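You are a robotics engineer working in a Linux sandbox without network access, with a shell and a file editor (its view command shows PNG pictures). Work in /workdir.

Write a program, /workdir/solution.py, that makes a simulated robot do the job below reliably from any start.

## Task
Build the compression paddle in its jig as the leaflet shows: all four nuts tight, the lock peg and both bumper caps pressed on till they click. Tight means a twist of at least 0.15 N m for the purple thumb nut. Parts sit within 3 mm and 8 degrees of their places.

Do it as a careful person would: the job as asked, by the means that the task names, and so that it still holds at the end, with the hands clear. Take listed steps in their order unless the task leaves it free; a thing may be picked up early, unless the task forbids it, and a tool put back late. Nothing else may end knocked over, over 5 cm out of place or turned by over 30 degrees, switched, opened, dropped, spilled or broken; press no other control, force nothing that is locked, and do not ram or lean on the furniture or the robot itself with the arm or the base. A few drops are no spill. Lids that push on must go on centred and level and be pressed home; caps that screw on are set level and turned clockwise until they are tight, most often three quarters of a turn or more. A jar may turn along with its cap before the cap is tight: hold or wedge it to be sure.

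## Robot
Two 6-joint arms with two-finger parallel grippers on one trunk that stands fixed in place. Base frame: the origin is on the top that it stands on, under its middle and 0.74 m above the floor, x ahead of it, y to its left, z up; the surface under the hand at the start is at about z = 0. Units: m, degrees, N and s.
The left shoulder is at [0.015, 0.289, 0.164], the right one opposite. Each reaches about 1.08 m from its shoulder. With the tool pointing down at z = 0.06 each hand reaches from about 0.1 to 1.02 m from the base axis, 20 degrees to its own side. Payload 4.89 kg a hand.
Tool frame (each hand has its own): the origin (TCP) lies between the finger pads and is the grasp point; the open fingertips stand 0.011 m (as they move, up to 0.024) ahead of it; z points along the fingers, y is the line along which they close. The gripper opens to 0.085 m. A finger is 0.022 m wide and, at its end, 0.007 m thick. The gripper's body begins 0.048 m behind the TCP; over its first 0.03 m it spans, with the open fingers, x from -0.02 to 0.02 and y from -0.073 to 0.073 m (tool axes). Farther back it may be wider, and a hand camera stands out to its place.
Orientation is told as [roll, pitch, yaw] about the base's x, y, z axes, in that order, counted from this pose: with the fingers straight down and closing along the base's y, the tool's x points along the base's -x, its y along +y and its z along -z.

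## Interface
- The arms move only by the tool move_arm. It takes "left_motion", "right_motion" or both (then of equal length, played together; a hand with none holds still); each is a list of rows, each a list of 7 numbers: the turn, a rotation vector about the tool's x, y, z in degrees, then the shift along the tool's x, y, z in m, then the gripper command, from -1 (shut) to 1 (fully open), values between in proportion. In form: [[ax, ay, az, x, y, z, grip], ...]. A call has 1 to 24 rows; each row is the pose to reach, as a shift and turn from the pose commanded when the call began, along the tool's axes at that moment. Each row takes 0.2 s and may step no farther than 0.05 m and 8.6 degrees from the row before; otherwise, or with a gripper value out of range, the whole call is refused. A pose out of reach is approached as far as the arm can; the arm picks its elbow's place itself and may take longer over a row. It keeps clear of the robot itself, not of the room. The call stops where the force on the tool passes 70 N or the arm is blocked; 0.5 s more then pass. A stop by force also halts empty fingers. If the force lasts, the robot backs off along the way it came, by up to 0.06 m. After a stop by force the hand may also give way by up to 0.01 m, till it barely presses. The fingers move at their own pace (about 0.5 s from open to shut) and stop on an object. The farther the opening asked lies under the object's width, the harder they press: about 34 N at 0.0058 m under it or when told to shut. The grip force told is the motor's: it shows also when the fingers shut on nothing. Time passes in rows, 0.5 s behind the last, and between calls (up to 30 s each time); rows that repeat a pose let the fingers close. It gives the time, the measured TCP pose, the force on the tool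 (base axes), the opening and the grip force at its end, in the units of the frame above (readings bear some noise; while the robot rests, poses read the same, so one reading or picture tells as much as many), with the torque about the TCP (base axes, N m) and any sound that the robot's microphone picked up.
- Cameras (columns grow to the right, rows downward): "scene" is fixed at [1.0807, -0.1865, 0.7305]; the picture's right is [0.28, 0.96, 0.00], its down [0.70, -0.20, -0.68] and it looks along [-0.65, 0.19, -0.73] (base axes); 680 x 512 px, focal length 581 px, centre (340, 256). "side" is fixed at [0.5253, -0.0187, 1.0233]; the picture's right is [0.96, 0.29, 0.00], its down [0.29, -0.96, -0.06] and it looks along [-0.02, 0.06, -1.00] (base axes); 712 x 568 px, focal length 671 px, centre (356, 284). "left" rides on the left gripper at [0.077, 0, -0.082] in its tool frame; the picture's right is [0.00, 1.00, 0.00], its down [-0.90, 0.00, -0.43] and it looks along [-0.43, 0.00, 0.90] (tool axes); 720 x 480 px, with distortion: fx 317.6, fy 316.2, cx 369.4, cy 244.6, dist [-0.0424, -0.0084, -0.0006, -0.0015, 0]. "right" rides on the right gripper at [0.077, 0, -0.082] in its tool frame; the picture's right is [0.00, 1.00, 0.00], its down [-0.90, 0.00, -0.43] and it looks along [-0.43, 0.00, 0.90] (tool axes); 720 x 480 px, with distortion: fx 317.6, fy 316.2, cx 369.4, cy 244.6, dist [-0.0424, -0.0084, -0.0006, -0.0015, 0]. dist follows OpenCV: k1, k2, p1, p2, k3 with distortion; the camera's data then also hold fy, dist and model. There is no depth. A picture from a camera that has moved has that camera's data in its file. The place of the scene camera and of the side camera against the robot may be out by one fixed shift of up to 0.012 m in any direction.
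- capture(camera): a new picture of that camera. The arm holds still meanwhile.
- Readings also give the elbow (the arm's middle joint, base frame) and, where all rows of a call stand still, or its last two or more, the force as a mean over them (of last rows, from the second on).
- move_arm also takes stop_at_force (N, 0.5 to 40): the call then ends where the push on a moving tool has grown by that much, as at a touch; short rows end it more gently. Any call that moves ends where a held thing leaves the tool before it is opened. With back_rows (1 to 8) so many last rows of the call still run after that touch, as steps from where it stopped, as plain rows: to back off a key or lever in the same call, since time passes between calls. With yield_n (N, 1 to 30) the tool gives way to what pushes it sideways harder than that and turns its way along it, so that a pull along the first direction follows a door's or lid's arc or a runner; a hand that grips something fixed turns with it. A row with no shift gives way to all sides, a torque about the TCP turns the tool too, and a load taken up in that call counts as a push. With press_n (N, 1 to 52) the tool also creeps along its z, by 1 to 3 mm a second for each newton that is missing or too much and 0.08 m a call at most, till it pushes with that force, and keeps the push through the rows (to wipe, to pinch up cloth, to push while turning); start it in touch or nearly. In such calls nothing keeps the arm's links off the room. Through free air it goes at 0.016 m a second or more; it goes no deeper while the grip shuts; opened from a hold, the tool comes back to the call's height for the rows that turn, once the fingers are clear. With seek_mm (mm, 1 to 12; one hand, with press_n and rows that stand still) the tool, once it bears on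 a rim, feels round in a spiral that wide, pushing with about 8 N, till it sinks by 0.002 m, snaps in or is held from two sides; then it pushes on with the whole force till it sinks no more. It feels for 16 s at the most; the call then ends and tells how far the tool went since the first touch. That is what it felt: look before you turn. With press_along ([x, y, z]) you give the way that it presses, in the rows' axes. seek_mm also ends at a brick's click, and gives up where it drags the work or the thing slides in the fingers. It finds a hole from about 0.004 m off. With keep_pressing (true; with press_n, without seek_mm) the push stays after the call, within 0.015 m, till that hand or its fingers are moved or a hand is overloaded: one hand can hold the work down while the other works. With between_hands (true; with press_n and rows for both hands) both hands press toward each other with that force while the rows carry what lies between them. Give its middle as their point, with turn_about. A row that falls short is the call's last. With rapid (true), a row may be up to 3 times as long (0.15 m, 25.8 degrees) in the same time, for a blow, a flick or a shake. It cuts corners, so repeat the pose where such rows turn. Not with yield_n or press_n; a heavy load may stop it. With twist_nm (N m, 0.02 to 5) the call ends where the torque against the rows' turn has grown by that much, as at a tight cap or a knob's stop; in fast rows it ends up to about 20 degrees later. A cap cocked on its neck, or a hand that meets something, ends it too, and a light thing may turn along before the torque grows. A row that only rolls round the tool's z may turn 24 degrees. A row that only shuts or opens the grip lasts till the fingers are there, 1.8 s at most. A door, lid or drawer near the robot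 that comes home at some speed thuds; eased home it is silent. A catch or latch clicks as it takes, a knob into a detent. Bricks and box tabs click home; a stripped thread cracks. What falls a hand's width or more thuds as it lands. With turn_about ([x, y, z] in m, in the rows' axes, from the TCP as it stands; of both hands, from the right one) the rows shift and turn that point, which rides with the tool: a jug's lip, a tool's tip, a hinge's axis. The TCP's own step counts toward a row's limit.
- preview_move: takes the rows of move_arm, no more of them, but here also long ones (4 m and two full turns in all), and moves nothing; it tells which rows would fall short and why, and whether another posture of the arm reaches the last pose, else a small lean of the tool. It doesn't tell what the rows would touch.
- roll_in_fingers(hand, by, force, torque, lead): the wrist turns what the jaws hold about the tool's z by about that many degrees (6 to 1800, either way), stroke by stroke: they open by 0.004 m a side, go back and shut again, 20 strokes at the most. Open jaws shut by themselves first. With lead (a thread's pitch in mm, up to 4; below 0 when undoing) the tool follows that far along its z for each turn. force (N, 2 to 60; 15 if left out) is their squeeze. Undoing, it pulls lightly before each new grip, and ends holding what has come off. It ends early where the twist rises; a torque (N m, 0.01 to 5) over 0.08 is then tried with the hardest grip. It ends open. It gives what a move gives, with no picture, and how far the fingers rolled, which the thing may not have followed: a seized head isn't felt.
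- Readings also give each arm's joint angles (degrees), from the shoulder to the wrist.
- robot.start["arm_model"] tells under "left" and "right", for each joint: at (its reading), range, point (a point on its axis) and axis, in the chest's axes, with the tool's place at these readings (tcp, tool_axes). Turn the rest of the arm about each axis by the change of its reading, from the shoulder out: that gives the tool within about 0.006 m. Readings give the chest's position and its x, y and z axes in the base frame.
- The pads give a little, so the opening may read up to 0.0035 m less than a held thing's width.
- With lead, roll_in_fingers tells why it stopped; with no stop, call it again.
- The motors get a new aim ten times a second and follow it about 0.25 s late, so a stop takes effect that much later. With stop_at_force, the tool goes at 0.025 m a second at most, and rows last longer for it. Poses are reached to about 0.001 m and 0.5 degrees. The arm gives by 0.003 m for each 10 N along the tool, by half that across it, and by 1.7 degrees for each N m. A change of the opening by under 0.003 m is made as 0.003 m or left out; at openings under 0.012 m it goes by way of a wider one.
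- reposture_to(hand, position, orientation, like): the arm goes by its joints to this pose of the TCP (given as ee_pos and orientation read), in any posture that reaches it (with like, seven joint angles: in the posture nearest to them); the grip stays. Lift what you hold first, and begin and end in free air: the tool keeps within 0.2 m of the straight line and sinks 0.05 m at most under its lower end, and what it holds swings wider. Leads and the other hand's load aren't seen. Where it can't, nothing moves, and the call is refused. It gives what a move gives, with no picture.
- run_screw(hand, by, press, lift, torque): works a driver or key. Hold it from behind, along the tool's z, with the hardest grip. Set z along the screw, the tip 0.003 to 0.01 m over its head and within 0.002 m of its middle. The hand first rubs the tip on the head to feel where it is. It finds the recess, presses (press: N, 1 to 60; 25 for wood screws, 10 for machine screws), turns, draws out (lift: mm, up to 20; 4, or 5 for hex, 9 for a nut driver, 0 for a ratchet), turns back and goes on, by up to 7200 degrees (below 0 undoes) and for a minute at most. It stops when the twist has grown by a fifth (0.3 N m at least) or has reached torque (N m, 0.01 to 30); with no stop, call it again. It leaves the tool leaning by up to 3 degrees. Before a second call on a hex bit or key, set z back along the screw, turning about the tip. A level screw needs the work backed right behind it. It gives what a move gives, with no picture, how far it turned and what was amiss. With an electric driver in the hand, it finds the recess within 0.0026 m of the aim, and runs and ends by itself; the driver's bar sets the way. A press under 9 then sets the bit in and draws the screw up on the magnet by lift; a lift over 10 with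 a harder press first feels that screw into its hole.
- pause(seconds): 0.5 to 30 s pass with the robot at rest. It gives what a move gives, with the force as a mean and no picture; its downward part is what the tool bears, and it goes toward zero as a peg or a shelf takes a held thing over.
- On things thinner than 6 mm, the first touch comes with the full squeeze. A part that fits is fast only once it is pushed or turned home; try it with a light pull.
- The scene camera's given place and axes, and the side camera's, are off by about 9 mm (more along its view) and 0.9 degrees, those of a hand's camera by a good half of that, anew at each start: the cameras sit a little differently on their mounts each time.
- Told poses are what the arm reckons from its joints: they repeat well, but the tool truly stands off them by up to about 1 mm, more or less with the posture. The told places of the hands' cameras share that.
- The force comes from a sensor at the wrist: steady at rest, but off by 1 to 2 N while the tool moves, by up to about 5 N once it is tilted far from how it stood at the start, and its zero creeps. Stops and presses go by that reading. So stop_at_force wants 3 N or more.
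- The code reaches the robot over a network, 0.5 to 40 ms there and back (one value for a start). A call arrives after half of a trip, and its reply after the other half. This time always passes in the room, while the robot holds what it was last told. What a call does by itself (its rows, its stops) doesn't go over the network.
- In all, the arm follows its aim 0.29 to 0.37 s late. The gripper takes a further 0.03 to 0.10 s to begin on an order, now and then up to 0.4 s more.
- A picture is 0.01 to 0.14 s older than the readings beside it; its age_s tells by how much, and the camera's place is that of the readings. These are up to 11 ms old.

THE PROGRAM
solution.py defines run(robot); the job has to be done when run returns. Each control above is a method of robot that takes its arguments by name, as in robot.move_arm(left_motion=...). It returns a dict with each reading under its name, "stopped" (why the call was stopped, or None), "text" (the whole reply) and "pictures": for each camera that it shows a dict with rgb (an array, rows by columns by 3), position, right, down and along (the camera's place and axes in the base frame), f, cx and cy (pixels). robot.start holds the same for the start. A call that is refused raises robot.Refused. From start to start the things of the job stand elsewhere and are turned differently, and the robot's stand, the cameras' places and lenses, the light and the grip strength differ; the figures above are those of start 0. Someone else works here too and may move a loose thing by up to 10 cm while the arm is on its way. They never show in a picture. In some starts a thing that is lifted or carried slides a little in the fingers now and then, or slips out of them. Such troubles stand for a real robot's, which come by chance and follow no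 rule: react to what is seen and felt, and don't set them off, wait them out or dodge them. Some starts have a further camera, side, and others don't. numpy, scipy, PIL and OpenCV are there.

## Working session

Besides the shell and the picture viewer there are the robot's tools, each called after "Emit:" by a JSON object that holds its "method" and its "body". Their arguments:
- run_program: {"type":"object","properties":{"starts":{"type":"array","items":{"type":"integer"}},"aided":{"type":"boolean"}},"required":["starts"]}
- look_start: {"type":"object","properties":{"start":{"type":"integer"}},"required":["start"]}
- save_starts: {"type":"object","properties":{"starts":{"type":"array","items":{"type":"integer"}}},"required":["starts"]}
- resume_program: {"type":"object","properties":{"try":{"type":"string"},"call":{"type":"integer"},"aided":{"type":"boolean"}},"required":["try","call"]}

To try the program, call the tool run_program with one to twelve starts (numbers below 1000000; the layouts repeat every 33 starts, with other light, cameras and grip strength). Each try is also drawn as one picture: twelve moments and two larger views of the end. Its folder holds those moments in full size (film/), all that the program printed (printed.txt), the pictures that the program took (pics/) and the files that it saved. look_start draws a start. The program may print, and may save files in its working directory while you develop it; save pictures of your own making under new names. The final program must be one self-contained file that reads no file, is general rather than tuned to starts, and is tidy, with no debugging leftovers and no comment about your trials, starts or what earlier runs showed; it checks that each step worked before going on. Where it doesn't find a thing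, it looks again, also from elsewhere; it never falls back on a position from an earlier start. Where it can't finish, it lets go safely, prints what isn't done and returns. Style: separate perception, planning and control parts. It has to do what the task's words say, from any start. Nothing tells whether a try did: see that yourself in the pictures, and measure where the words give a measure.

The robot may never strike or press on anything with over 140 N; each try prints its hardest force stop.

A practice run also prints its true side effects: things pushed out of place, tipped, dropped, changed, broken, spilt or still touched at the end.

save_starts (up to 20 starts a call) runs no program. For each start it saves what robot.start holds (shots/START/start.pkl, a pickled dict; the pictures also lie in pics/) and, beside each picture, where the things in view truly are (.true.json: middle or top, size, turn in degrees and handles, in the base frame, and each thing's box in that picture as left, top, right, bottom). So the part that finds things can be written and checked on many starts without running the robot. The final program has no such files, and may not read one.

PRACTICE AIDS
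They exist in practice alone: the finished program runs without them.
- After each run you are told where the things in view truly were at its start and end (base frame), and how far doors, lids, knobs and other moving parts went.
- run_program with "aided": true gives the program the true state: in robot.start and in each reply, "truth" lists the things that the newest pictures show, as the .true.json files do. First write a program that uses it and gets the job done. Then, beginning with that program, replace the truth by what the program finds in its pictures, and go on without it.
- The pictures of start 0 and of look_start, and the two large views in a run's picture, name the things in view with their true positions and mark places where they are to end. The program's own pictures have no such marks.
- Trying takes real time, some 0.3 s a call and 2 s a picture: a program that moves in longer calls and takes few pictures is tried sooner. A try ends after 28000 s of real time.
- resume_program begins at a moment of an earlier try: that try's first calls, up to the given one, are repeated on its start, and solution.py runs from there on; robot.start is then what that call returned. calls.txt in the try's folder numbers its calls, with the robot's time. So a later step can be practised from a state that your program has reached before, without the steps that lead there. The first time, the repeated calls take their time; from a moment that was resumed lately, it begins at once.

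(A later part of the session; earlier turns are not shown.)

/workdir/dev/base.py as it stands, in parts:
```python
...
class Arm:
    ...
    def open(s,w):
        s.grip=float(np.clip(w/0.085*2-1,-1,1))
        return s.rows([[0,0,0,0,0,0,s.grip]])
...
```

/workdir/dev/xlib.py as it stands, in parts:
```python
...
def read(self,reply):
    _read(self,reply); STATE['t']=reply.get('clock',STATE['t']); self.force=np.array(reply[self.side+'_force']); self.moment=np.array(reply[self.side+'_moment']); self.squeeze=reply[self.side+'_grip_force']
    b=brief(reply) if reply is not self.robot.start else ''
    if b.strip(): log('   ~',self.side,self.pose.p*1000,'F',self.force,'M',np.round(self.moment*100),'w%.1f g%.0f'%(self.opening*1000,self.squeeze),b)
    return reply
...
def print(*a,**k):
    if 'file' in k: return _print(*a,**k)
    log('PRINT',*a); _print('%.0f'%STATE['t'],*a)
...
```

```bash
cd /workdir && cat src/g_arm.py src/gg_room.py
```

```text
# ---------------------------------------------------------------------------
# Planning: an arm's reach, and the room that it needs
# ---------------------------------------------------------------------------
FULL_OPENING = 0.085
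ROLL_LIMIT = 168.0


class Linkage:
    """One arm in its elbow-up posture; the tool hangs beyond the wrist, unless that is `flipped`."""

    def __init__(self, start, side):
        model = start["arm_model"][side]
        point = np.array(model["point"]) + start["chest position"]
        tcp, across = np.array(model["tcp"]) + start["chest position"], np.array(model["axis"][1])
        self.sign = 1 if side == "left" else -1
        self.base, self.ranges = point[0], np.array(model["range"])
        self.shoulder_offset, self.elbow_offset, self.wrist_offset = (
            abs((point[i] - point[0]) @ across) for i in (1, 3, 5))
        self.upper, self.fore = (np.linalg.norm(np.cross(point[b] - point[a], across)) for a, b in ((1, 3), (3, 4)))
        self.wrist = abs((point[6] - point[5]) @ np.array(model["axis"][5]))
        self.tool = abs((tcp - point[5]) @ np.array(model["axis"][6]))
        self.flipped = start[f"{side}_joint angles"][5] < 0

    def posture(self, position, pointing):
        return Posture(self, np.asarray(position, float), np.asarray(pointing, float))

    def roll(self, pose):
        """How far the last joint stands from the middle of its range."""
        rest = self.posture(pose.p, pose.R[:, 2]).rest_axes
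        return bearing(rest.T @ pose.R[:, 0])

    def pose(self, position, pointing, roll):
        return Pose(position, self.posture(position, pointing).rest_axes @ turn(UP, roll))

    def line(self, start, goal, pace, turn_pace):
        """Poses along a straight line, with the tool turned the way that keeps the last joint in its range."""
        rolls = self.roll(start), self.roll(goal)

        def between(share):
            return self.pose(start.p + share * (goal.p - start.p),
                             unit(start.R[:, 2] + share * (goal.R[:, 2] - start.R[:, 2])),
                             rolls[0] + share * (rolls[1] - rolls[0]))

        fine = [between(share) for share in np.linspace(0, 1, 13)]
        sharpest = 12 * max(a.angle_to(b) for a, b in zip(fine, fine[1:]))
        count = max(1, int(np.ceil(max(np.linalg.norm(goal.p - start.p) / pace, sharpest / turn_pace))))
        return [between(i / count) for i in range(1, count + 1)]

    def parked(self):
        """High over its own shoulder, leaning away from the bench."""
        ahead = heading(-self.sign * 14)
        inward = -self.sign * np.cross(UP, ahead)
        return self.pose(self.base * (1, 1, 0) + 0.22 * ahead + self.wrist_offset * inward + 0.56 * UP, -UP, 0)


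class Posture:
    """Where an arm's joints are while its tool is at a position and points a given way."""

    def __init__(self, arm, position, pointing):
        self.arm, self.pointing = arm, pointing
        self.hub = position - arm.tool * pointing
        radius = flat_distance(self.hub, arm.base)
        self.swing = bearing(self.hub - arm.base) + arm.sign * np.degrees(np.arcsin(min(1, arm.wrist_offset / radius)))
        ahead, left = heading(self.swing), heading(self.swing + 90)
        self.inward = -arm.sign * left
        self.outward = unit(np.cross(pointing, left))
        self.rest_axes = np.c_[-self.outward, np.cross(self.outward, pointing), pointing]
        self.wrist = self.hub + (1 if arm.flipped else -1) * arm.wrist * self.outward
        out, up = (self.wrist - arm.base) @ ahead, self.wrist[2] - arm.base[2]
        span = np.hypot(out, up)
        self.bend, lift = (float(np.degrees(np.arccos(np.clip(cosine, -1, 1)))) for cosine in (
            (span ** 2 - arm.upper ** 2 - arm.fore ** 2) / (2 * arm.upper * arm.fore),
            (span ** 2 + arm.upper ** 2 - arm.fore ** 2) / (2 * arm.upper * span)))
        self.lean = 90 - np.degrees(np.arctan2(up, out)) - lift
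        self.elbow = arm.base + arm.upper * (turn(left, self.lean) @ UP)
        self.reachable = radius > arm.wrist_offset + 0.05 and out > 0.02 and 18 < self.bend < 156.5

    def joints(self, roll):
        """The seven joint readings of this posture."""
        arm = self.arm
        drop = np.degrees(np.arctan2(self.outward[2], self.outward @ heading(self.swing)))
        sideways = np.degrees(np.arccos(self.pointing @ self.inward))
        return [-arm.sign * self.swing, self.lean, 0.0, self.bend, self.lean + self.bend + drop, sideways,
                -arm.sign * roll]

    def allows(self, roll):
        joints = np.array(self.joints(roll))[[0, 1, 4, 5]]
        low, high = self.arm.ranges[[0, 1, 4, 5]].T
        return self.reachable and abs(roll) <= ROLL_LIMIT and bool(np.all((joints > low + 4) & (joints < high - 4)))

    def links(self):
        """Capsules (end, end, radius) round the links, from the foot to the flange."""
        arm, inward = self.arm, self.inward
        shoulder, forearm = arm.shoulder_offset * inward, arm.elbow_offset * inward
        wrist_end = self.wrist - arm.wrist_offset * inward
        return [(arm.base * (1, 1, 0), arm.base + 0.02 * UP, 0.070),
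                (arm.base, arm.base + 1.1 * shoulder, 0.062),
                (arm.base + shoulder, self.elbow + shoulder, 0.058),
                (self.elbow + forearm, self.elbow + 1.1 * shoulder, 0.060),
                (self.elbow + forearm, wrist_end + forearm, 0.042),
                (wrist_end - 0.012 * inward, self.wrist, 0.044),
                (self.wrist - 0.015 * self.outward, self.hub, 0.044),
                (self.hub - 0.015 * self.pointing, self.hub + (arm.tool - 0.115) * self.pointing, 0.044)]


TRUNK = Shape(("grey", Cylinder(0, 0, 56, (0, 70))), ("dark", Box((-140, 72), (-36, 36), (60, 112))),
              ("dark", Cylinder(-10, 0, 30, (112, 600))), spacing=10.0)
HAND_CAMERA = Box((35, 105), (-25, 25), (-125, -65))
AMPLE_GAP, TRAVEL_GAP, NARROW_GAP, LEAST_GAP = 20 * MM, 8 * MM, 3 * MM, 1.2 * MM
SLIDE = 6 * MM  # room is kept for a load that slides down in the fingers


def beads(links):
    """Balls (x, y, z, radius) that fill the capsules."""
    return np.array([(*point, radius + 2 * MM) for a, b, radius in links
                     for point in np.linspace(a, b, int(np.linalg.norm(b - a) / 0.025) + 2)])


@lru_cache(None)
def hand_boxes(opening):
    return Shape(*gripper(opening).pieces, ("black", HAND_CAMERA)).bounds


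def box_gap(balls, pose, lows, highs):
    """The least distance between the balls and boxes that stand in the pose's frame."""
    points, reach = pose.local(balls[:, :3]), balls[:, 3:] + AMPLE_GAP
    near = np.all((points > lows.min(0) - reach) & (points < highs.max(0) + reach), 1)
    if not near.any():
        return AMPLE_GAP
    outside = np.maximum(np.maximum(lows[:, None] - points[near], points[near] - highs[:, None]), 0)
    return float((np.sqrt((outside ** 2).sum(-1).min(0)) - balls[near, 3]).min())


class Room:
    """The space that one arm may use: all but the things on the bench, the trunk and the other arm."""

    def __init__(self, arm, bench, other_links, but=None):
        self.arm, self.bench = arm, bench
        low = [part.pose.at(part.kind.shape.skin) for part in bench.parts if part is not but]
        low += [tray.at(TRAY_RIM.skin) for tray in bench.trays]
        groups = [padded(np.concatenate([np.zeros((0, 3))] + low), 0.0), padded(TRUNK.skin, 4 * MM),
                  padded(bench.clutter, 20 * MM), padded(beads(other_links)[:, :3], 0.08)]
        groups += [padded(pose.at(shape.skin), 7 * MM) for shape, pose in bench.screens]
        self.balls = np.concatenate(groups)
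        self.floor_plan = cKDTree(self.balls[self.balls[:, 2] < 0.2, :2])
        self.trees = [(cKDTree(group[:, :3]), group[0, 3]) for group in groups if len(group)]

    def gap(self, tool, opening, load=None):
        """How much room is left round the arm and its load, up to AMPLE_GAP; below zero if the pose is impossible."""
        posture = self.arm.posture(tool.p, tool.R[:, 2])
        if not posture.allows(bearing(posture.rest_axes.T @ tool.R[:, 0])):
            return -1.0
        links = posture.links()
        moving, own = beads(links[2:]), beads(links[:5]) + (0, 0, 0, 6 * MM)
        gaps = [(tree.query(moving[:, :3], distance_upper_bound=radius + 0.09)[0] - moving[:, 3]).min() - radius - 4 * MM
                for tree, radius in self.trees]
        gaps += [(moving[:, 2] - moving[:, 3]).min() - 10 * MM, tool.at(HAND_CAMERA.corners())[:, 2].min() - 8 * MM]
        balls = np.concatenate([self.balls, own])
        gaps.append(box_gap(balls, tool, *hand_boxes(round(opening, 3))))
        if load:
            gaps += [box_gap(balls, (tool @ load.pose).raised(-sag), *load.kind.shape.bounds) for sag in (0, SLIDE)]
        return min(AMPLE_GAP, *gaps)

    def route(self, start, goal, opening, load=None, margin=TRAVEL_GAP):
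        """The poses to pass on the lowest way to the goal that keeps the margin, or None."""
        ends = [(pose.p, max(self.gap(pose, opening, load), -0.01) - 1 * MM) for pose in (start, goal)]

        def clear(vias):
            for a, b in zip([start] + vias, vias):
                for pose in self.arm.line(a, b, 0.015, 8.0):
                    wanted = min(margin, *(gap + 0.15 * np.linalg.norm(pose.p - p) for p, gap in ends))
                    if self.gap(pose, opening, load) < wanted:
                        return False
            return True

        if clear([goal]):
            return [goal]
        roll = (self.arm.roll(start) + self.arm.roll(goal)) / 2
        for open_place in (self.bench.jig.p, self.arm.base + 0.28 * heading(-self.arm.sign * 30)):
            for rise in (0.0, 0.015, 0.03, 0.05, 0.08, 0.12, 0.17, 0.24):
                height = min(start.p[2], goal.p[2]) + rise
                up, over = (pose.at_height(max(pose.p[2], height)) for pose in (start, goal))
                hub = self.arm.pose(open_place, -UP, roll).at_height(height)
                for vias in ([up, over], [up, hub, over], [hub]):
                    if clear(vias + [goal]):
                        return vias + [goal]
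        return None

    def viewpoint(self, point, now, distance, earlier, then=None):
        """A pose from which the camera sees the point, from another side than in the `earlier` poses or `then`."""
        def cost(pose, tilt):
            alike = sum(weight for other, weight in others if pose.R[:2, 0] @ other.R[:2, 0] > 0.35)
            turning = sum(abs(self.arm.roll(pose) - self.arm.roll(end)) for end in (now, then) if end)
            return 6 * abs(tilt) + 400 * alike + turning

        others = [(pose, 0.6 ** age) for age, pose in enumerate(reversed(earlier + [then] * bool(then)))]
        options = []
        for tilt, yaw in product((0, -25, 25, 45), YAWS):
            axes = leaning(yaw, tilt)
            pose = Pose(point - axes[:, 2] * distance, axes)
            options.append((cost(pose, tilt), pose))
        for _, pose in sorted(options, key=lambda option: option[0]):
            if self.gap(pose, FULL_OPENING) >= TRAVEL_GAP:
                return pose
        return None

    def has_room_for(self, part):
        footprint = part.pose.at(part.kind.shape.skin)[::3, :2]
        return self.floor_plan.query(footprint)[0].min() > 8 * MM and all(
            self.bench.on_table(xy, 0.02) for xy in part.pose.at(part.kind.shape.corners)[::4])

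    def free_spots(self, near, radius):
        """Level spots with this much room, within easy reach, the nearest first."""
        grid = patch(*((c - 0.36, c + 0.36) for c in self.bench.jig.p[:2]), 0.012)
        reach = np.linalg.norm(grid - self.arm.base[:2], axis=1)
        room = self.floor_plan.query(grid)[0]
        cost = np.linalg.norm(grid - near[:2], axis=1) - 3 * np.minimum(room, radius + 0.025)
        cost[(room < radius) | (reach < 0.3) | (reach > 0.8)] = np.inf
        while np.isfinite(cost.min()):
            spot = grid[cost.argmin()]
            if self.bench.on_table(spot, radius + 0.03):
                cost[np.linalg.norm(grid - spot, axis=1) < 0.035] = np.inf
                yield spot
            else:
                cost[cost.argmin()] = np.inf


# ---------------------------------------------------------------------------
# Planning: grasps and transfers
# ---------------------------------------------------------------------------
YAWS = range(0, 360, 15)
FINGER_HALF_WIDTH = 11.0
HOVER = 0.06
GOOD_GAP, GOOD_BITE, LEAST_BITE = 5 * MM, 6 * MM, -2 * MM
HOLDS = {  # for an upright part, as {choice: cost}: fingertips over its foot (mm), shift (mm), turn (degrees)
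    CUP: ({14: 0, 20: 2}, {0: 0}, {0: 0, 15: 0.2, -15: 0.2, 30: 0.4, -30: 0.4, 45: 0.8, -45: 0.8}),
    BLOCK: ({10: 0, 16: 2}, {0: 0, 12: 3, -12: 3}, {0: 0}),
    ARM: ({2.5: 0, 9: 8}, {0: 0, 18: 3, -18: 3}, {0: 0}),
    NUT: ({3: 0, 9.5: 4}, {0: 0, 4: 2, -4: 2}, None),
    CAP: ({3: 0, 9.5: 4}, {0: 0, 5: 2, -5: 2}, None),
    PEG: ({5: 0, 9.5: 1}, {0: 0, 5: 2, -5: 2}, None),
    RED_PIN: ({14: 0}, {0: 0, 6: 2, -6: 2}, None),
    YELLOW_PIN: ({14: 0}, {0: 0, 6: 2, -6: 2}, None),
}
SLACKS = {12: 0, 7: 2}
TILTS = {0: 0, -15: 3, 15: 3, -30: 4, 30: 4, 45: 6, 55: 8}
STEEPEST_TILT = 70


def leaning(yaw, tilt):
    """The tool's axes, leaning about the line along which it closes; a positive tilt lifts the camera's side."""
    return turn(UP, yaw) @ turn(Y_AXIS, tilt) @ FINGERS_DOWN


class Grasp:
    """A way to take a part where it is.

    The closed fingertips end `height` over its underside and `shift` beside its middle, and open `slack` wider than
    `width` (mm). The part is to be turned over by `tip` degrees about the line along which the fingers close.
    """

    def __init__(self, part, cost, yaw, tilt, height, shift, width, slack, tip=0):
        self.part, self.cost, self.tip = part, cost * MM, tip
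        self.yaw, self.tilt, self.height, self.shift = yaw, tilt, height, shift
        self.width, self.opening = width, width + slack * MM

    @cached_property
    def tool(self):
        lean, axes = FINGER_HALF_WIDTH * np.sin(np.radians(self.tilt)), leaning(self.yaw, self.tilt)
        offset = heading(self.yaw) * (self.shift - lean) + UP * (self.height + abs(lean))
        tips = np.r_[self.part.centre[:2], self.part.bottom] + offset * MM
        return Pose(tips - axes[:, 2] * fingertip_reach(self.width), axes)

    @property
    def held(self):
        """The part's pose in the tool's frame."""
        return self.tool.inverse() @ self.part.pose

    @property
    def bite(self):
        """How far within the edge of the pads a round part is pressed."""
        if not self.part.kind.radius:
            return GOOD_BITE
        across, _, ahead = self.held.at(np.outer(self.part.kind.waist, UP)).T
        return np.minimum(FINGER_HALF_WIDTH * MM - np.abs(across), fingertip_reach(self.width) - ahead).max()

    @property
    def plain(self):
        """Upright, centred and as deep as the part allows."""
        return self.tilt == self.shift == 0 and self.height == min(HOLDS[self.part.kind][0])


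def carrying_grasps(part):
    """Grasps that keep the part's attitude."""
    kind = part.kind
    heights, shifts, turns = HOLDS[kind]
    if part.lying:
        top = bearing(part.pose.R[:, 2])
        heights, shifts = {2: 0, 9.5: 4}, {0: 0, 4: 0.5, -4: 0.5, 7: 1, -7: 1}
        spans = [(top + yaw, kind.height if yaw % 180 else kind.width, yaw % 180 / 45) for yaw in range(0, 360, 90)]
    elif kind.radius:
        spans = [(yaw, kind.width, 0) for yaw in YAWS]
    else:
        spans = [(part.pose.yaw + yaw + flip, kind.width, cost) for yaw, cost in turns.items() for flip in (0, 180)]
    slacks = {5: 0} if kind is CUP else SLACKS
    return [Grasp(part, cost + TILTS[tilt] + heights[height] + shifts[shift] + slacks[slack],
                  yaw, tilt, height, shift, width, slack)
            for (yaw, width, cost), tilt, height, shift, slack in product(spans, TILTS, heights, shifts, slacks)]


def turning_grasps(part):
    """Grasps that stand a lying part up, or lay one down that stands on its head."""
    kind = part.kind
    if not part.lying:
        return [Grasp(part, cost, yaw, 60, 2.5, 16.5 - kind.radius / MM, kind.width, slack, -90)
                for yaw in YAWS for slack, cost in SLACKS.items()]
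    foot = bearing(-part.pose.R[:, 2])
    return [Grasp(part, cost + extra, foot + flip, tilt, 1.5, kind.height / MM / 2 + shift, kind.width, slack,
                  min(part.pose.tilt, STEEPEST_TILT - tilt))
            for flip in ((0,) if kind.two_ended else (0, 180))
            for tilt, shift, extra in ((-30, -17.5, 0), (-30, -13.5, 3), (-20, -16.5, 2), (-20, -13, 5))
            for slack, cost in SLACKS.items()]


class Transfer:
    """A grasp, and the pose in which its part is to be let go: in its seat (`final`), or on a free spot."""

    def __init__(self, grasp, goal, final=False):
        self.grasp, self.goal, self.final = grasp, goal, final


class Planner:
    """Plans how a part gets to its seat from the tool's pose `now`; `barred` are tool poses that have failed."""

    def __init__(self, room, now, barred):
        self.room, self.now, self.barred = room, now, barred

    def access(self, tool, width, opening):
        """The least gap while the fingers come down to the tool's pose and close, or open and go up."""
        gap = self.room.gap(tool, width)
        for height in (0.0, HOVER, 0.012, 0.03):
            if gap >= LEAST_GAP:
                gap = min(gap, self.room.gap(tool.raised(height), opening))
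        return gap

    def penalty(self, tool):
        return 20 * MM * sum(flat_distance(tool.p, bad.p) < 0.008 and tool.angle_to(bad) < 20 for bad in self.barred)

    def usable(self, grasps):
        """The grasps for which there is room, the best first."""
        def cost(grasp):
            return grasp.cost + abs(wrap(grasp.yaw + 180 - self.now.yaw)) / 200 * MM

        waiting = []
        for grasp in sorted(grasps, key=cost):
            while waiting and waiting[0][0] <= cost(grasp):
                yield waiting.pop(0)[1]
            if grasp.bite > LEAST_BITE and (gap := self.access(grasp.tool, grasp.width, grasp.opening)) >= LEAST_GAP:
                risk = max(0.0, GOOD_GAP - gap) + 2 * max(0.0, GOOD_BITE - grasp.bite) + self.penalty(grasp.tool)
                waiting.append((cost(grasp) + risk, grasp))
                waiting.sort(key=lambda entry: entry[0])
        yield from (grasp for _, grasp in waiting)

    def best_of(self, tools, width, opening, sweep=(0,), near=None):
        """The index of the tool pose with the most room and the least turning, or None."""
        arm, losses = self.room.arm, []
        for tool in tools:
            gap = self.access(tool, width, opening)
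            for roll in sweep:
                if gap >= LEAST_GAP and roll:
                    gap = min(gap, self.room.gap(tool @ Pose(R=turn(UP, roll)), opening))
            turning = abs(arm.roll(tool) - arm.roll(near or self.now)) / 200 * MM
            losses.append(max(0.0, GOOD_GAP - gap) + turning + self.penalty(tool) if gap >= LEAST_GAP else np.inf)
        return int(np.argmin(losses)) if np.isfinite(min(losses)) else None

    def to_seat(self, part, step, tries):
        seats = [step.seat(self.room.bench) @ Pose(R=turn(UP, yaw)) for yaw in step.turns]
        grasps = [grasp for grasp in carrying_grasps(part) if grasp.plain or not part.kind.radius]
        for grasp in islice(self.usable(grasps), 2 if part.kind.radius else tries):
            tools = [seat @ grasp.held.inverse() for seat in seats]
            best = self.best_of(tools, grasp.width, grasp.opening, step.sweep, grasp.tool)
            if best is not None:
                return Transfer(grasp, seats[best], final=True)
        return None

    def to_free_spot(self, grasp, step, near):
        """Where to set the part down so that it can be taken again in a better way."""
        part, kind = grasp.part, grasp.part.kind
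        for spot in islice(self.room.free_spots(near, kind.width / 2 + 0.026), 12):
            for spin in sorted(YAWS, key=lambda yaw: abs(wrap(yaw))):
                turned = Part(kind, Pose(R=turn(UP, spin) @ turn(grasp.tool.R[:, 1], grasp.tip) @ part.pose.R))
                shift = np.r_[spot - turned.centre[:2], self.room.bench.floor(spot) - turned.bottom]
                rested = Part(kind, turned.pose.shifted(shift))
                tool = rested.pose @ grasp.held.inverse()
                if self.penalty(tool) or not self.room.has_room_for(rested):
                    continue
                if self.access(tool, grasp.width, grasp.opening) < NARROW_GAP:
                    continue
                onward = self.to_seat(rested, step, 6) if rested.upright else next(self.usable(turning_grasps(rested)), None)
                if onward and self.room.route(grasp.tool.raised(HOVER), tool.raised(HOVER / 2), grasp.width,
                                              Part(kind, grasp.held)):
                    return Transfer(grasp, rested.pose)
        return None

    def plan(self, part, step):
        """The next transfer of a part on its way to the step's seat, or None."""
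        if part.upright and (direct := self.to_seat(part, step, 30)):
            return direct
        for grasps in ([] if part.upright else turning_grasps(part), carrying_grasps(part)):
            for grasp in islice(self.usable(grasps), 6):
                if transfer := self.to_free_spot(grasp, step, part.centre):
                    return transfer
        return None


# ---------------------------------------------------------------------------
# Planning: the steps of the leaflet
# ---------------------------------------------------------------------------
class Step:
    """One part to put in. Its seat lies at `offset` (mm) in the frame of its base, or of both its bases.

    On its way down it meets the work `entry` mm over the seat, and rests `rest` mm over it till it is fastened. It is
    in if it stops within `leeway` of that; a nut is in at any touch of its stud, where the thread takes hold of it.
    A `snug` part may have to be felt in.
    """

    def __init__(self, name, kind, bases, offset, entry, rest=0.0):
        self.name, self.kind, self.bases = name, kind, bases
        self.offset, self.entry, self.rest = Pose(np.array(offset) * MM), entry * MM, rest * MM
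        self.turns = YAWS if kind.radius else (0,) if kind.two_ended else (0, 180)
        self.sweep = range(-120, 121, 30) if kind is NUT else (0,)
        self.leeway = (9 if kind is NUT else 2.5) * MM
        self.snug = kind in (CAP, RED_PIN, YELLOW_PIN)

    def seat(self, bench):
        first, *others = (bench.built[name].pose @ self.offset for name in self.bases)
        if not others:
            return first
        along = first.p - others[0].p
        return Pose.level((first.p + others[0].p) / 2 - unit(along) * np.mean(ARM_HOLES) * MM, bearing(along))

    def push(self, bench):
        """The direction of a press. On an arm's free end it leans inward, as a straight push would tip the work up."""
        inward = unit((bench.jig.at([0, -0.02, 0]) - self.seat(bench).p) * (1, 1, 0))
        return unit(0.55 * inward - UP) if self.kind is CAP else -UP


NAMED_SIDES = {"left": -1, "right": 1}
STEPS = (
    Step("cup", CUP, ["jig"], (0, -43, 10), 7),
    Step("block", BLOCK, ["jig"], (0, 57, 10), 9.5),
    *(Step(f"{side} arm", ARM, ["block", "cup"], (60 * s, 0, 28), 18) for side, s in NAMED_SIDES.items()),
    *(Step(f"{side} nut on the {base}", NUT, [base], (60 * s, 0, 40), 6, 6)
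      for base in ("block", "cup") for side, s in NAMED_SIDES.items()),
    Step("yellow pin", YELLOW_PIN, ["block"], (30, 0, 17), 11),
    Step("red pin", RED_PIN, ["block"], (-30, 0, 17), 11),
    Step("lock peg", PEG, ["block"], (0, 0, 28), 8, 7.5),
    *(Step(f"{side} cap", CAP, [f"{side} arm"], (ARM_POST, 0, 12), 8, 1.2) for side in NAMED_SIDES))
```

```bash
cd /workdir && cat src/h_control.py src/i_job.py
```

```text
# ---------------------------------------------------------------------------
# Control: one hand
# ---------------------------------------------------------------------------
ROW_SHIFT, ROW_TURN, ROWS_PER_CALL = 0.04, 7.5, 24
TOUCH_FORCE, FEEL_FORCE = 6.0, 9.0
OVERSHOOT = 6 * MM


def fingers_down(position, yaw):
    return Pose(position, turn(UP, yaw) @ FINGERS_DOWN)


class Hand:
    """Moves one arm. `pose` is where the tool is, `aim` where it was last told to be."""

    def __init__(self, robot, side):
        self.robot, self.side = robot, side
        self.arm, self.lens = Linkage(robot.start, side), Lens()
        self.clicks = self.rolled = 0
        self.read(robot.start)
        self.aim, self.grip = self.pose, self.opening

    def read(self, reply):
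        def told(name):
            return np.array(reply[f"{self.side}_{name}"], float)

        axes = Rotation.from_euler("xyz", told("orientation"), degrees=True).as_matrix() @ FINGERS_DOWN
        self.pose, self.opening = Pose(told("ee_pos"), axes), float(told("grip_width"))
        self.squeezes = told("grip_force") > 8
        self.clicks += bool(re.search("heard:.*(snap|click)", reply.get("text", "")))
        return reply

    def play(self, poses, **options):
        """One call through the given poses; tells whether it ran to its end."""
        command = float(np.clip(2 * self.grip / FULL_OPENING - 1, -1, 1))
        steps = [self.aim.inverse() @ pose for pose in poses]
        rows = [[*Rotation.from_matrix(s.R).as_rotvec(degrees=True).tolist(), *s.p.tolist(), command] for s in steps]
        stopped = self.read(self.robot.move_arm(**{self.side + "_motion": rows}, **options))["stopped"]
        lag = np.r_[self.pose.p - poses[-1].p, Rotation.from_matrix(self.pose.R @ poses[-1].R.T).as_rotvec()]
        if stopped or not self.is_at(poses[-1]):
            self.aim = self.pose
        else:
            self.aim = poses[-1].nudged(0.4 * lag) if np.linalg.norm(steps[-1].p) > 0.02 else poses[-1]
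        return not stopped

    def is_at(self, pose):
        return np.linalg.norm(self.pose.p - pose.p) < 2 * MM and self.pose.angle_to(pose) < 2

    def follow(self, *goals, pace=ROW_SHIFT, **options):
        """Go in straight lines through the goals; tells whether the last one was reached."""
        for way in (goals, goals[-1:]):
            poses = [self.aim]
            for goal in way:
                if np.linalg.norm(goal.p - poses[-1].p) > 0.01 * MM or goal.angle_to(poses[-1]) > 0.01:
                    poses += self.arm.line(poses[-1], goal, pace, ROW_TURN) + [goal] * (1 if goal is goals[-1] else 2)
            for first in range(1, len(poses), ROWS_PER_CALL):
                if not self.play(poses[first:first + ROWS_PER_CALL], **options):
                    return False
            if self.is_at(goals[-1]) or options or np.linalg.norm(self.pose.p - goals[-1].p) > 0.02:
                break
        return self.is_at(goals[-1])

    def approach(self, goal):
        """Go straight to the goal unless something is touched on the way."""
        return self.follow(goal, pace=0.005, stop_at_force=TOUCH_FORCE)

    def lower(self, goal, slow_from):
        """Go down to a touch that is expected at the goal; tells how much higher the tool has stopped."""
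        if self.approach(goal.raised(slow_from)):
            self.follow(goal.raised(-OVERSHOOT), pace=0.002, stop_at_force=TOUCH_FORCE)
        return self.pose.p[2] - goal.p[2]

    def feel_in(self, goal):
        """Feel round on the rim that the load bears on till it sinks; tells how much higher than the goal it ends."""
        self.play([self.aim] * 2, press_n=FEEL_FORCE, seek_mm=2.5)
        self.aim = self.pose
        return self.pose.p[2] - goal.p[2]

    def lift(self, height):
        self.follow(self.aim.raised(height), pace=0.015)

        self.grip = opening
        self.play([self.aim])

    def close_on(self, width, squeeze):
        """Close the fingers to less than the width; tells whether they then hold a thing that wide."""
        for _ in range(2):
            self.set_grip(width - squeeze)
            if self.squeezes and abs(self.opening + 1 * MM - width) < 3.5 * MM:
                return True
        return False

    def press(self, force, direction):
        self.play([self.aim] * 5, press_n=force, press_along=(direction @ self.aim.R).tolist())

    def screw(self, degrees, torque, pitch):
        """Turn a nut clockwise in the fingers; tells whether the twist reached the torque."""
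        reply = self.read(self.robot.roll_in_fingers(hand=self.side, by=degrees, force=15, torque=torque, lead=pitch))
        self.aim, self.grip = self.pose, self.opening
        self.rolled += reply["fingers rolled"]
        return "twist" in (reply["stopped"] or "")

    def unfold(self):
        """Bring a wrist that is flipped over into the usual posture."""
        if self.arm.flipped:
            self.follow(self.pose.at_height(0.45))
            self.arm.flipped = False
            goal = self.arm.pose(self.pose.p + 0.1 * X_AXIS, -UP, 0)
            like = [float(angle) for angle in self.arm.posture(goal.p, -UP).joints(0)]
            self.read(self.robot.reposture_to(hand=self.side, position=goal.p.tolist(),
                                              orientation=[0, 0, goal.yaw + 180], like=like))
            self.aim = self.pose

    def links(self):
        """Capsules round the arm and its hand as they stand."""
        hand = self.pose.at([0, 0, -0.12]), self.pose.p, 0.06
        return self.arm.posture(self.pose.p, self.pose.R[:, 2]).links() + [hand]

    def look(self):
        picture = self.robot.capture(camera=self.side)["pictures"][self.side]
        return View(picture, self.pose, self.opening, self.lens)


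# ---------------------------------------------------------------------------
# The job
# ---------------------------------------------------------------------------
SURVEY_HEIGHT, SURVEY_TURNS = 0.36, (0, 40, -40)
SURVEY = ((0.56, -0.14, -45), (0.44, -0.02, -135), (0.33, 0.15, -135), (0.27, 0.2, -45), (0.36, 0.02, 45))  # x, y, yaw
CALIBRATION = ((-150, 0.14, 0, 0), (-100, 0.10, -0.04, 0.04), (-50, 0.08, -0.03, 0), (0, 0.08, 0, 0),
               (50, 0.14, -0.02, 0.02), (100, 0.10, -0.04, -0.04), (150, 0.08, -0.03, 0))  # roll, height, shift
WORK_AREA = (0.4, -0.03)
ATTEMPTS = 8
NUT_TORQUE, NUT_PITCH = 0.25, 1.0
PRESS_FORCES = range(10, 51, 5)


class Setback(Exception):
    """Something went wrong that a fresh attempt may mend."""


class Job:
    """The left hand builds the paddle; the right one, whose arm would brush the leaflet, keeps out of the way."""

    def __init__(self, robot):
        self.robot, self.troubles = robot, (Setback, robot.Refused)
        self.hand, self.idle = Hand(robot, "left"), Hand(robot, "right")
        self.bench, self.to_do = Bench(), list(STEPS)
        self.grasp = self.load = self.seated = None
        self.work_views, self.looks, self.tried, self.barred = [], [], [], []

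    # --- travelling --------------------------------------------------------

    def room(self, but=None):
        return Room(self.hand.arm, self.bench, self.idle.links(), but)

    def planner(self, but=None, now=None):
        return Planner(self.room(but), now or self.hand.aim, self.barred)

    def check_load(self):
        if self.load and not self.hand.squeezes:
            raise Setback("the part left the fingers")

    def go(self, goal, opening=None):
        """Travel to the goal by a clear way, with the load or with the fingers this far open."""
        hand, room = self.hand, self.room()
        widest = self.grasp.width if self.load else max(opening, hand.opening)
        route = room.route(hand.aim, goal, widest, self.load)
        if not route and not self.load and hand.opening > opening + 3 * MM:
            hand.set_grip(opening)
            route, widest = room.route(hand.aim, goal, opening), opening
        route = route or room.route(hand.aim, goal, widest, self.load, NARROW_GAP)
        if route and not self.load:
            hand.grip = opening
        arrived = route and hand.follow(*route, pace=0.03 if self.load else ROW_SHIFT)
        self.check_load()
        if not arrived:
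            self.barred.append(goal)
            raise Setback("the arm did not get there" if route else "there is no clear way")
        if not self.load and abs(hand.opening - opening) > 3 * MM:
            hand.set_grip(opening)

    def go_clear(self):
        """Take the empty hand high over the jig."""
        self.go(self.hand.arm.pose(self.bench.jig.p + UP * SURVEY_HEIGHT, -UP, 0), FULL_OPENING)

    # --- looking -----------------------------------------------------------

    def survey(self, turned):
        hand, views = self.hand, []
        for x, y, yaw in SURVEY:
            pose = fingers_down((x, y, SURVEY_HEIGHT), yaw + turned)
            if abs(hand.arm.roll(pose)) < ROLL_LIMIT:
                hand.grip = FULL_OPENING
                hand.follow(hand.aim.at_height(SURVEY_HEIGHT), pose)
                views.append(hand.look())
        return views

    def measure_camera(self, views):
        """Look at the jig from all sides to learn the camera's true place; tells how well the pictures agree."""
        hand, jig, close = self.hand, self.bench.built[JIG.name], []
        for roll, height, *shift in CALIBRATION:
            pose = hand.arm.pose(jig.pose.p + UP * height, -UP, roll) @ Pose((*shift, 0))
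            if self.room().gap(pose, FULL_OPENING) >= AMPLE_GAP:
                self.go(pose, FULL_OPENING)
                close.append(hand.look())
        fit = calibrate(views + close, jig.pose)
        jig.pose = fit.pose
        return fit.share

    def map_bench(self, views):
        self.bench.find_leaflet(views, WORK_AREA, 0.48)
        self.bench.find_furnishings(views, (WORK_AREA[0] - 0.05, WORK_AREA[1]), 0.52)
        self.bench.update(views, WORK_AREA, 0.44)

    def prepare(self):
        """Clear the right arm away, find the jig, measure the camera on it, and map the bench."""
        bench, idle = self.bench, self.idle
        idle.follow(idle.aim.at_height(max(SURVEY_HEIGHT, idle.aim.p[2])), idle.arm.parked())
        self.hand.unfold()
        for turned, agreement in zip(2 * SURVEY_TURNS, (0.85, 0.85, 0.85, 0.7, 0.6, 0.5)):
            views = self.survey(turned)
            self.hand.lens.gain = table_gain([view.raw for view in views])
            bench.find_jig(views, WORK_AREA, 0.4)
            bench.find_leaflet(views, WORK_AREA, 0.48)
            if bench.built and bench.leaflet and self.measure_camera(views) > agreement:
                self.map_bench(views)
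                return
        raise Setback("the jig and its leaflet were not found")

    def look_at(self, point, distance=0.085, then=None):
        """A picture of the point, from another side than the earlier ones of this step."""
        earlier = [tool for target, tool in self.looks if flat_distance(target, point) < 0.03]
        pose = self.room().viewpoint(point, self.hand.aim, distance, earlier, then)
        if pose is None:
            raise Setback("there is no place to look from")
        self.looks.append((point, pose))
        self.go(pose, FULL_OPENING)
        return self.hand.look()

    def look_round(self, point):
        """Look from some height, from two sides, at all that lies round the point."""
        point = np.r_[point[:2], 0.01]
        self.bench.update([self.look_at(point, 0.17) for _ in range(2)], point, 0.19)

    def search(self, kind):
        """Look over the whole bench, and closer at the jig and the trays, till a loose part of this kind is known."""
        bench = self.bench
        for turned in SURVEY_TURNS:
            for place in (None, bench.jig, *bench.trays):
                if any(part.kind is kind for part in bench.loose):
                    return
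                if place:
                    self.look_round(place.p)
                else:
                    self.go_clear()
                    bench.update(self.survey(turned), WORK_AREA, 0.44)

    def choose(self, kind):
        """The loose part of this kind that is likeliest to come easily."""
        def drawbacks(part):
            tries = sum(flat_distance(part.centre, spot) < 0.01 for spot in self.tried)
            if kind is PEG:
                return 0.1 * tries - part.quality
            return tries, not part.upright, flat_distance(part.centre, self.bench.jig.p)

        self.search(kind)
        parts = [part for part in self.bench.loose if part.kind is kind]
        if not parts:
            raise Setback(f"no {kind.name} was found")
        return min(parts, key=drawbacks)

    def inspect(self, step):
        """Look at the work, from further sides if need be; tells whether the step's part is seen where it was put."""
        bench = self.bench
        for _ in range(2):
            self.work_views = [self.look_at(bench.jig.at([0, 0, 0.04]), 0.11) for _ in range(2)]
            bench.follow_jig(self.work_views)
            for name, part in bench.built.items():
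                if name != step.name and part.kind in (CUP, BLOCK, ARM):
                    bench.refit(name, self.work_views)
            if bench.refit(step.name, self.work_views):
                return True
        return False

    # --- fetching ----------------------------------------------------------

    def plan(self, step, part, now=None):
        transfer = self.planner(part, now).plan(part, step)
        if transfer is None:
            raise Setback("there is no room to take the part")
        return transfer

    def close_in(self, step, part):
        """Look at a part from two sides, ending over it; returns its next transfer, or None if it has moved."""
        bench, hand = self.bench, self.hand
        draft = self.planner(part).plan(part, step)
        ahead = draft and draft.grasp.tool
        first = self.look_at(part.centre, then=ahead)
        seen = bench.recognise(part, first)
        if seen is None:
            bench.forget(part)
            self.look_round(part.centre)
            return None
        grasp = self.plan(step, seen, ahead).grasp
        self.go(grasp.tool.raised(HOVER), grasp.opening)
        second = hand.look()
        part = bench.recognise(seen, second) or seen
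        if part not in bench.loose or flat_distance(part.centre, seen.centre) > 3 * MM:
            return None
        bench.sharpen(part, [first, second])
        return self.plan(step, part)

    def pick(self, grasp):
        hand, part = self.hand, grasp.part
        self.go(grasp.tool.raised(HOVER), grasp.opening)
        reached = hand.approach(grasp.tool)
        if not (reached and hand.close_on(grasp.width, (5 if part.kind is CUP else 7) * MM)):
            self.barred.append(grasp.tool)
            raise Setback("the fingers missed the part" if reached else "the fingers met something")
        self.bench.forget(part)
        self.grasp, self.load = grasp, Part(part.kind, grasp.held)
        hand.lift(HOVER)
        self.check_load()

    def let_go(self):
        self.hand.set_grip(self.grasp.opening)
        self.load = None
        self.hand.lift(HOVER)

    def set_down(self, goal):
        """Put the load on a free spot; returns it as a loose part."""
        tool, part = goal @ self.load.pose.inverse(), Part(self.load.kind, goal)
        self.go(tool.raised(HOVER / 2))
        self.hand.lower(tool, 5 * MM)
        self.bench.loose.append(part)
        self.let_go()
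        return part

    def fetch(self, step):
        """Get a part into the fingers so that it can go to its seat, moving it or turning it over first if need be."""
        part = None
        for _ in range(8):
            part = part or self.choose(step.kind)
            self.tried.append(part.centre)
            transfer, part = self.close_in(step, part), None
            if transfer:
                self.pick(transfer.grasp)
                if transfer.final:
                    return transfer
                part = self.set_down(transfer.goal)
        raise Setback("the part could not be taken")

    # --- putting in --------------------------------------------------------

    def insert(self, step, transfer):
        """Lower the load into its seat, aiming by a last look at the work."""
        hand, bench = self.hand, self.bench
        tool = step.seat(bench).inverse() @ transfer.goal @ self.load.pose.inverse()
        hand.clicks = hand.rolled = 0
        for _ in range(3):
            self.go((step.seat(bench) @ tool).raised(step.entry + 0.015))
            view = hand.look()
            in_the_way = [(step.kind.shape, view.tool @ self.load.pose)]
            if bench.follow_jig([view], in_the_way):
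                self.work_views = []
                continue
            for base in step.bases:
                bench.refit(base, self.work_views + [view], in_the_way)
            self.seated = (step.seat(bench) @ tool).raised(step.rest)
            excess = hand.lower(self.seated, step.entry - step.rest + 4 * MM)
            if step.snug and hand.squeezes and step.leeway < excess < step.entry + SLIDE:
                excess = hand.feel_in(self.seated)
            self.check_load()
            if 1 * MM - OVERSHOOT < excess < step.leeway or hand.clicks:
                bench.built[step.name] = Part(step.kind, step.seat(bench).raised(step.rest))
                return
            hand.lift(0.015)
        raise Setback("the part does not go in")

    def screw_down(self, step):
        """Run the nut down its stud till it is tight."""
        def round_the_nut():
            return self.seated.raised(-min(hand.rolled / 360, turns) * NUT_PITCH * MM)

        hand, turns = self.hand, step.rest / MM / NUT_PITCH
        if not self.load:
            self.go(round_the_nut().raised(HOVER), self.grasp.opening)
            hand.approach(round_the_nut())
        self.load = None
        for _ in range(int(turns / 2) + 1):
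            if tight := hand.screw(720, NUT_TORQUE, NUT_PITCH):
                break
            if abs(hand.pose.p[2] - round_the_nut().p[2]) > 1.5 * MM:
                hand.approach(hand.aim.at_height(round_the_nut().p[2]))
        hand.lift(HOVER)
        if not tight or hand.rolled < (turns - 2) * 360:
            raise Setback("the nut does not run down tight")

    def press_home(self, step):
        """Push on the part's top with shut fingers, harder and harder, till it clicks."""
        hand = self.hand
        if self.load:
            self.let_go()
        if hand.clicks:
            return
        top = step.seat(self.bench).p + UP * (step.kind.height + fingertip_reach(0))
        tool = Pose(top, self.seated.R)
        self.go(tool.raised(HOVER - step.kind.height), 0.0)
        if hand.lower(tool, step.rest + 5 * MM) > -step.leeway:
            for force in PRESS_FORCES:
                if not hand.clicks:
                    hand.press(force, step.push(self.bench))
        hand.follow(tool.raised(HOVER - step.kind.height), pace=0.015)
        if not hand.clicks:
            raise Setback("the part does not click")

    def secure(self, step):
        """Finish off a part that is in its seat. The torque, a click or else a look shows that it is home."""
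        if step.rest:
            (self.screw_down if step.kind is NUT else self.press_home)(step)
            self.bench.built[step.name].pose = step.seat(self.bench)
        elif self.load:
            self.let_go()
        if not self.inspect(step) and not step.rest:
            raise Setback("the part is not seen in its seat")

    # --- the whole job -----------------------------------------------------

    def empty_hand(self):
        """Set down what is held, on a free spot or else where it was taken, or draw the empty fingers back."""
        hand = self.hand
        if self.load and hand.squeezes:
            transfer = self.planner().to_free_spot(self.grasp, self.to_do[0], hand.pose.p)
            self.set_down(transfer.goal if transfer else self.grasp.part.pose)
            return
        self.load = None
        if hand.squeezes:
            hand.set_grip(min(hand.opening + 0.01, FULL_OPENING))
        hand.lift(max(0.0, 0.11 - hand.aim.p[2]))

    def recover(self, step):
        """Empty the hand and take a fresh look at the place where things went wrong."""
        spot, held = self.hand.pose.p, self.load and self.hand.squeezes
        self.empty_hand()
        if step.name in self.bench.built:
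            if self.inspect(step):
                return
            del self.bench.built[step.name]
        if not held:
            self.look_round(spot)

    def do(self, step):
        self.looks, self.tried, self.barred = [], [], []
        for attempt in range(ATTEMPTS):
            try:
                if attempt:
                    self.recover(step)
                if attempt and attempt % 3 == 0:
                    self.go_clear()
                    self.map_bench(self.survey(0))
                if step.name not in self.bench.built:
                    self.insert(step, self.fetch(step))
                self.secure(step)
                return
            except self.troubles as trouble:
                print(f"{step.name}: {trouble}")
        raise Setback(f"the {step.name} did not succeed in {ATTEMPTS} attempts")

    def finish(self):
        """Leave the bench with the hand empty and clear."""
        try:
            self.empty_hand()
            if self.bench.built:
                self.go_clear()
        except self.troubles:
            if self.load:
                self.hand.lower(self.hand.aim.at_height(0.0), 0.0)
                self.let_go()
        print("Not done: " + ", ".join(step.name for step in self.to_do) if self.to_do else "The paddle is built.")

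    def run(self):
        try:
            self.prepare()
            while self.to_do:
                self.do(self.to_do[0])
                self.to_do.pop(0)
        except self.troubles as trouble:
            print(f"Stopping: {trouble}")
        finally:
            self.finish()


def run(robot):
    Job(robot).run()
```

```bash
cd /workdir && awk 'length>120{print FILENAME":"FNR": "length}' src/*.py; cat src/*.py > /tmp/all.py; python - <<'E'
import ast,re,collections
s=open('/tmp/all.py').read(); t=ast.parse(s)
names=collections.Counter(re.findall(r'[A-Za-z_]\w*',s))
for n in ast.walk(t):
    if isinstance(n,(ast.FunctionDef,ast.ClassDef)) and names[n.name]<2 and not n.name.startswith('__'): print('unused def',n.name)
    if isinstance(n,ast.Name) and isinstance(n.ctx,ast.Store) and names[n.id]<2: print('unused name',n.id)
    if isinstance(n,ast.Attribute) and isinstance(n.ctx,ast.Store) and len(re.findall(r'\.'+n.attr+r'\b',s))<2: print('unused attr',n.attr)
    if isinstance(n,ast.alias) and names[(n.asname or n.name).split('.')[0]]<2: print('unused import',n.name)
    if isinstance(n,ast.FunctionDef):
        body=ast.unparse(n)
        for a in n.args.args:
            if a.arg!='self' and len(re.findall(r'\b'+a.arg+r'\b',body))<2: print('unused arg',n.name,a.arg)
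        st={m.id for m in ast.walk(n) if isinstance(m,ast.Name) and isinstance(m.ctx,ast.Store)}
        ld={m.id for m in ast.walk(n) if isinstance(m,ast.Name) and isinstance(m.ctx,ast.Load)}
        for v in st-ld-{'_'}: print('unused local',n.name,v)
E
cat dev/x.sh dev/none.py; sed -n 1,200p dev/xlib.py
```

```text
src/e_fit.py:143: 122
src/gg_room.py:52: 121
src/gg_room.py:296: 125
unused arg edges eye
#!/bin/bash
cat /workdir/src/*.py /workdir/dev/xlib.py "$1" > /workdir/solution.py; python3 -c "compile(open('/workdir/solution.py').read(),'s','exec')"


# ======== dev logging ========
import pickle,time,os,traceback
np.set_printoptions(precision=1,suppress=True,linewidth=200)
LOG=open('log.txt','w'); SHOTS=[]; STATE={'t':0,'job':None,'truth':None,'fit':Fit(None,0,1)}
def log(*a): print('%6.1f'%STATE['t'],*a,file=LOG,flush=True)
def brief(r): return ' '.join(l for l in r['text'].split('\n') if not l.startswith(('clock','left_','right_','chest','left joints','right joints'))).replace("the force on the tool changed by as much as was asked; the commanded pose now lies on the row's line, as far along as the tool got",'TOUCH')[:300]
_read=Hand.read
def read(self,reply):
    _read(self,reply); STATE['t']=reply.get('clock',STATE['t']); self.force=np.array(reply[self.side+'_force']); self.moment=np.array(reply[self.side+'_moment']); self.squeeze=reply[self.side+'_grip_force']
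    b=brief(reply) if reply is not self.robot.start else ''
    if b.strip(): log('   ~',self.side,self.pose.p*1000,'F',self.force,'M',np.round(self.moment*100),'w%.1f g%.0f'%(self.opening*1000,self.squeeze),b)
    return reply
Hand.read=read
def look(self):
    r=self.robot.capture(camera=self.side); pic=r['pictures'][self.side]; STATE['truth']=r.get('truth')
    who='/'.join(f.name for f in traceback.extract_stack()[-7:-1] if f.name not in('w','do','run','_run','<module>','<listcomp>'))
    n=len(SHOTS); SHOTS.append(dict(pic={k:v for k,v in pic.items() if k!='rgb'},p=self.pose.p,R=self.pose.R,opening=self.opening,truth=r.get('truth'),who=who,t=STATE['t'],mount=(self.lens.mount.p,self.lens.mount.R),gain=self.lens.gain))
    cv2.imwrite('v%03d.png'%n,pic['rgb'][...,::-1]); pickle.dump(SHOTS,open('shots.pkl','wb')); log('  look',n,who)
    return View(pic,self.pose,self.opening,self.lens)
Hand.look=look
NAME={'cup':'spot cup','block':'block','side arm':'side arm','nut':'nut','cap':'cap','red pin':'red','yellow pin':'yellow','lock peg':'peg','jig':'jig'}
def vs(p):
    l=[t for t in STATE['truth'] or [] if NAME[p.kind.name] in t['name']]
    s='%s %s t%.0f q%.2f'%(p.kind.name,p.centre*1000,p.pose.tilt,p.quality)
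    if not l: return s
    t=min(l,key=lambda t:flat_distance(t['centre'],p.centre))
    return s+' | true-est %s z%.1f tilt %s'%((np.array(t['centre'])-p.centre)[:2]*1000,(t['foot_top_z'][0]-p.bottom)*1000,t['tilt'])
def wrap_(owner,name,after=None,before=None):
    f=getattr(owner,name) if isinstance(owner,type) else owner[name]
    def w(*a,**k):
        if before: before(*a,**k)
        r=f(*a,**k)
        if after: after(r,*a,**k)
        return r
    setattr(owner,name,w) if isinstance(owner,type) else owner.__setitem__(name,w)
_print=print
def print(*a,**k):
    if 'file' in k: return _print(*a,**k)
    log('PRINT',*a); _print('%.0f'%STATE['t'],*a)
def dump(job,name): pickle.dump(dict(mount=(job.hand.lens.mount.p,job.hand.lens.mount.R),gain=job.hand.lens.gain,leaflet=(job.bench.leaflet.p,job.bench.leaflet.R),table=job.bench.table,trays=[(t.p,t.R) for t in job.bench.trays],clutter=job.bench.clutter,
    loose=[(p.kind.name,p.pose.p,p.pose.R,p.quality) for p in job.bench.loose],built={n:(p.kind.name,p.pose.p,p.pose.R) for n,p in job.bench.built.items()},aim=(job.hand.aim.p,job.hand.aim.R),calls=STATE.get('calls',0)),open('state_%s.pkl'%name.replace(' ','_'),'wb'))
wrap_(Job,'do',before=lambda j,s,*a:(log('STEP',s.name,'loose',len(j.bench.loose),'call',STATE.get('calls')),dump(j,s.name)))
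wrap_(Job,'pick',before=lambda j,g:log(' pick',vs(g.part),'yaw%.0f tilt%d h%.1f s%.1f open%.0f tip%d roll%.0f'%(g.yaw,g.tilt,g.height,g.shift,g.opening*1000,g.tip,j.hand.arm.roll(g.tool))),after=lambda r,j,g:log(' held w%.1f g%.0f'%(j.hand.opening*1000,j.hand.squeeze)))
wrap_(Job,'set_down',before=lambda j,g:log(' set_down at',g.p*1000,'tilt %.0f'%g.tilt))
wrap_(Hand,'lower',after=lambda r,h,g,s:log('  lowered, off goal',(h.pose.p-g.p)*1000,'F',h.force))
wrap_(Hand,'press',after=lambda r,h,f,d:log('  press',f,h.pose.p*1000,'F',h.force,'clicks',h.clicks))
def true_in_tool(view,kind,pose):
    p=Part(kind,view.tool@pose); l=[t for t in STATE['truth'] or [] if NAME[kind.name] in t['name']]
    if not l: return ''
    t=min(l,key=lambda t:flat_distance(t['centre'],p.centre)); d=np.array(t['centre'])-p.centre; d[2]=t['foot_top_z'][0]-p.bottom
    return '%s tilt %s'%(d@view.tool.R*1000,t['tilt'])
wrap_(globals(),'fit_pose',after=lambda r,*a,**k:STATE.__setitem__('fit',r))
def _rf0(b,name,*a,**k): STATE['old']=b.built[name].pose
def _rf(ok,b,name,*a,**k):
    r=STATE['fit']; log('  refit' if ok else '  REFIT FAILED',name,'d',(r.pose.p-STATE['old'].p)*1000,'%.1f deg share %.2f n%d'%(wrap(r.pose.yaw-STATE['old'].yaw),r.share,r.agreeing),vs(b.built[name]).split('|')[-1] if STATE['truth'] else '')
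wrap_(Bench,'refit',before=_rf0,after=_rf)
def _fj(r,b,views,screens=()):
    log('  JIG MOVED' if r else '  jig','share %.2f n%d'%(STATE['fit'].share,STATE['fit'].agreeing),('in tool '+true_in_tool(views[0],STATE['job'].load.kind,STATE['job'].load.pose)) if screens and STATE['truth'] else '')
wrap_(Bench,'follow_jig',after=_fj)
def _sh0(b,part,*a): STATE['old']=part.centre
wrap_(Bench,'sharpen',before=_sh0,after=lambda r,b,part,*a:log('  sharpen',r,'d',(part.centre-STATE['old'])*1000,'share %.2f n%d'%(STATE['fit'].share,STATE['fit'].agreeing)))
wrap_(Bench,'recognise',after=lambda r,b,p,v:log('  recognised',vs(r) if r else 'NONE for '+vs(p)))
wrap_(globals(),'calibrate',after=lambda r,v,*a:log('calibrated share %.2f n%d views %d mount'%(r.share,r.agreeing,len(v)),(v[0].lens.mount.p-Lens.NOMINAL.p)*1000))
wrap_(Job,'prepare',after=lambda r,j:log('prepared',[p.kind.name[:4]+('%.2f'%p.quality if p.kind is PEG else '') for p in j.bench.loose]))
wrap_(Job,'__init__',after=lambda r,j,*a:STATE.__setitem__('job',j))

class Counting:
    def __init__(s,robot,start=None): s.r=robot; s.Refused=robot.Refused; s.start=start or robot.start
    def __getattr__(s,n):
        f=getattr(s.r,n)
        def w(**k):
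            r=f(**k); STATE['calls']=STATE.get('calls',0)+1; return r
        return w
def restore(robot,folder,name):
    """Job as it was before the named step of an earlier try."""
    d=pickle.load(open('/workdir/runs/%s/state_%s.pkl'%(folder,name.replace(' ','_')),'rb')); st=pickle.load(open('/workdir/runs/%s/start.pkl'%folder,'rb'))
    pickle.dump(st,open('start.pkl','wb')); STATE['calls']=d['calls']; r=Counting(robot,st); job=Job(r); rep=r.pause(seconds=0.5); job.hand.read(rep); job.idle.read(rep)
    job.hand.arm.flipped=False; job.hand.aim=Pose(*d['aim']); job.hand.grip=FULL_OPENING; job.idle.aim=job.idle.pose
    K={k.name:k for k in list(PARTS)+[JIG]}; B=job.bench; B.leaflet=Pose(*d['leaflet']); B.table=d['table']; B.trays=[Pose(*t) for t in d['trays']]; B.clutter=d['clutter']
    B.loose=[Part(K[k],Pose(p,R),q) for k,p,R,q in d['loose']]; B.built={n:Part(K[k],Pose(p,R)) for n,(k,p,R) in d['built'].items()}
    job.hand.lens.mount=Pose(*d['mount']); job.hand.lens.gain=d['gain']; job.to_do=job.to_do[[s.name for s in STEPS].index(name):]; job.prepare=lambda:None
    return job
_run=run
def run(robot):
    pickle.dump({k:v for k,v in robot.start.items() if k!='pictures'},open('start.pkl','wb'))
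    try: _run(Counting(robot))
    except Exception: log(traceback.format_exc()); raise
```

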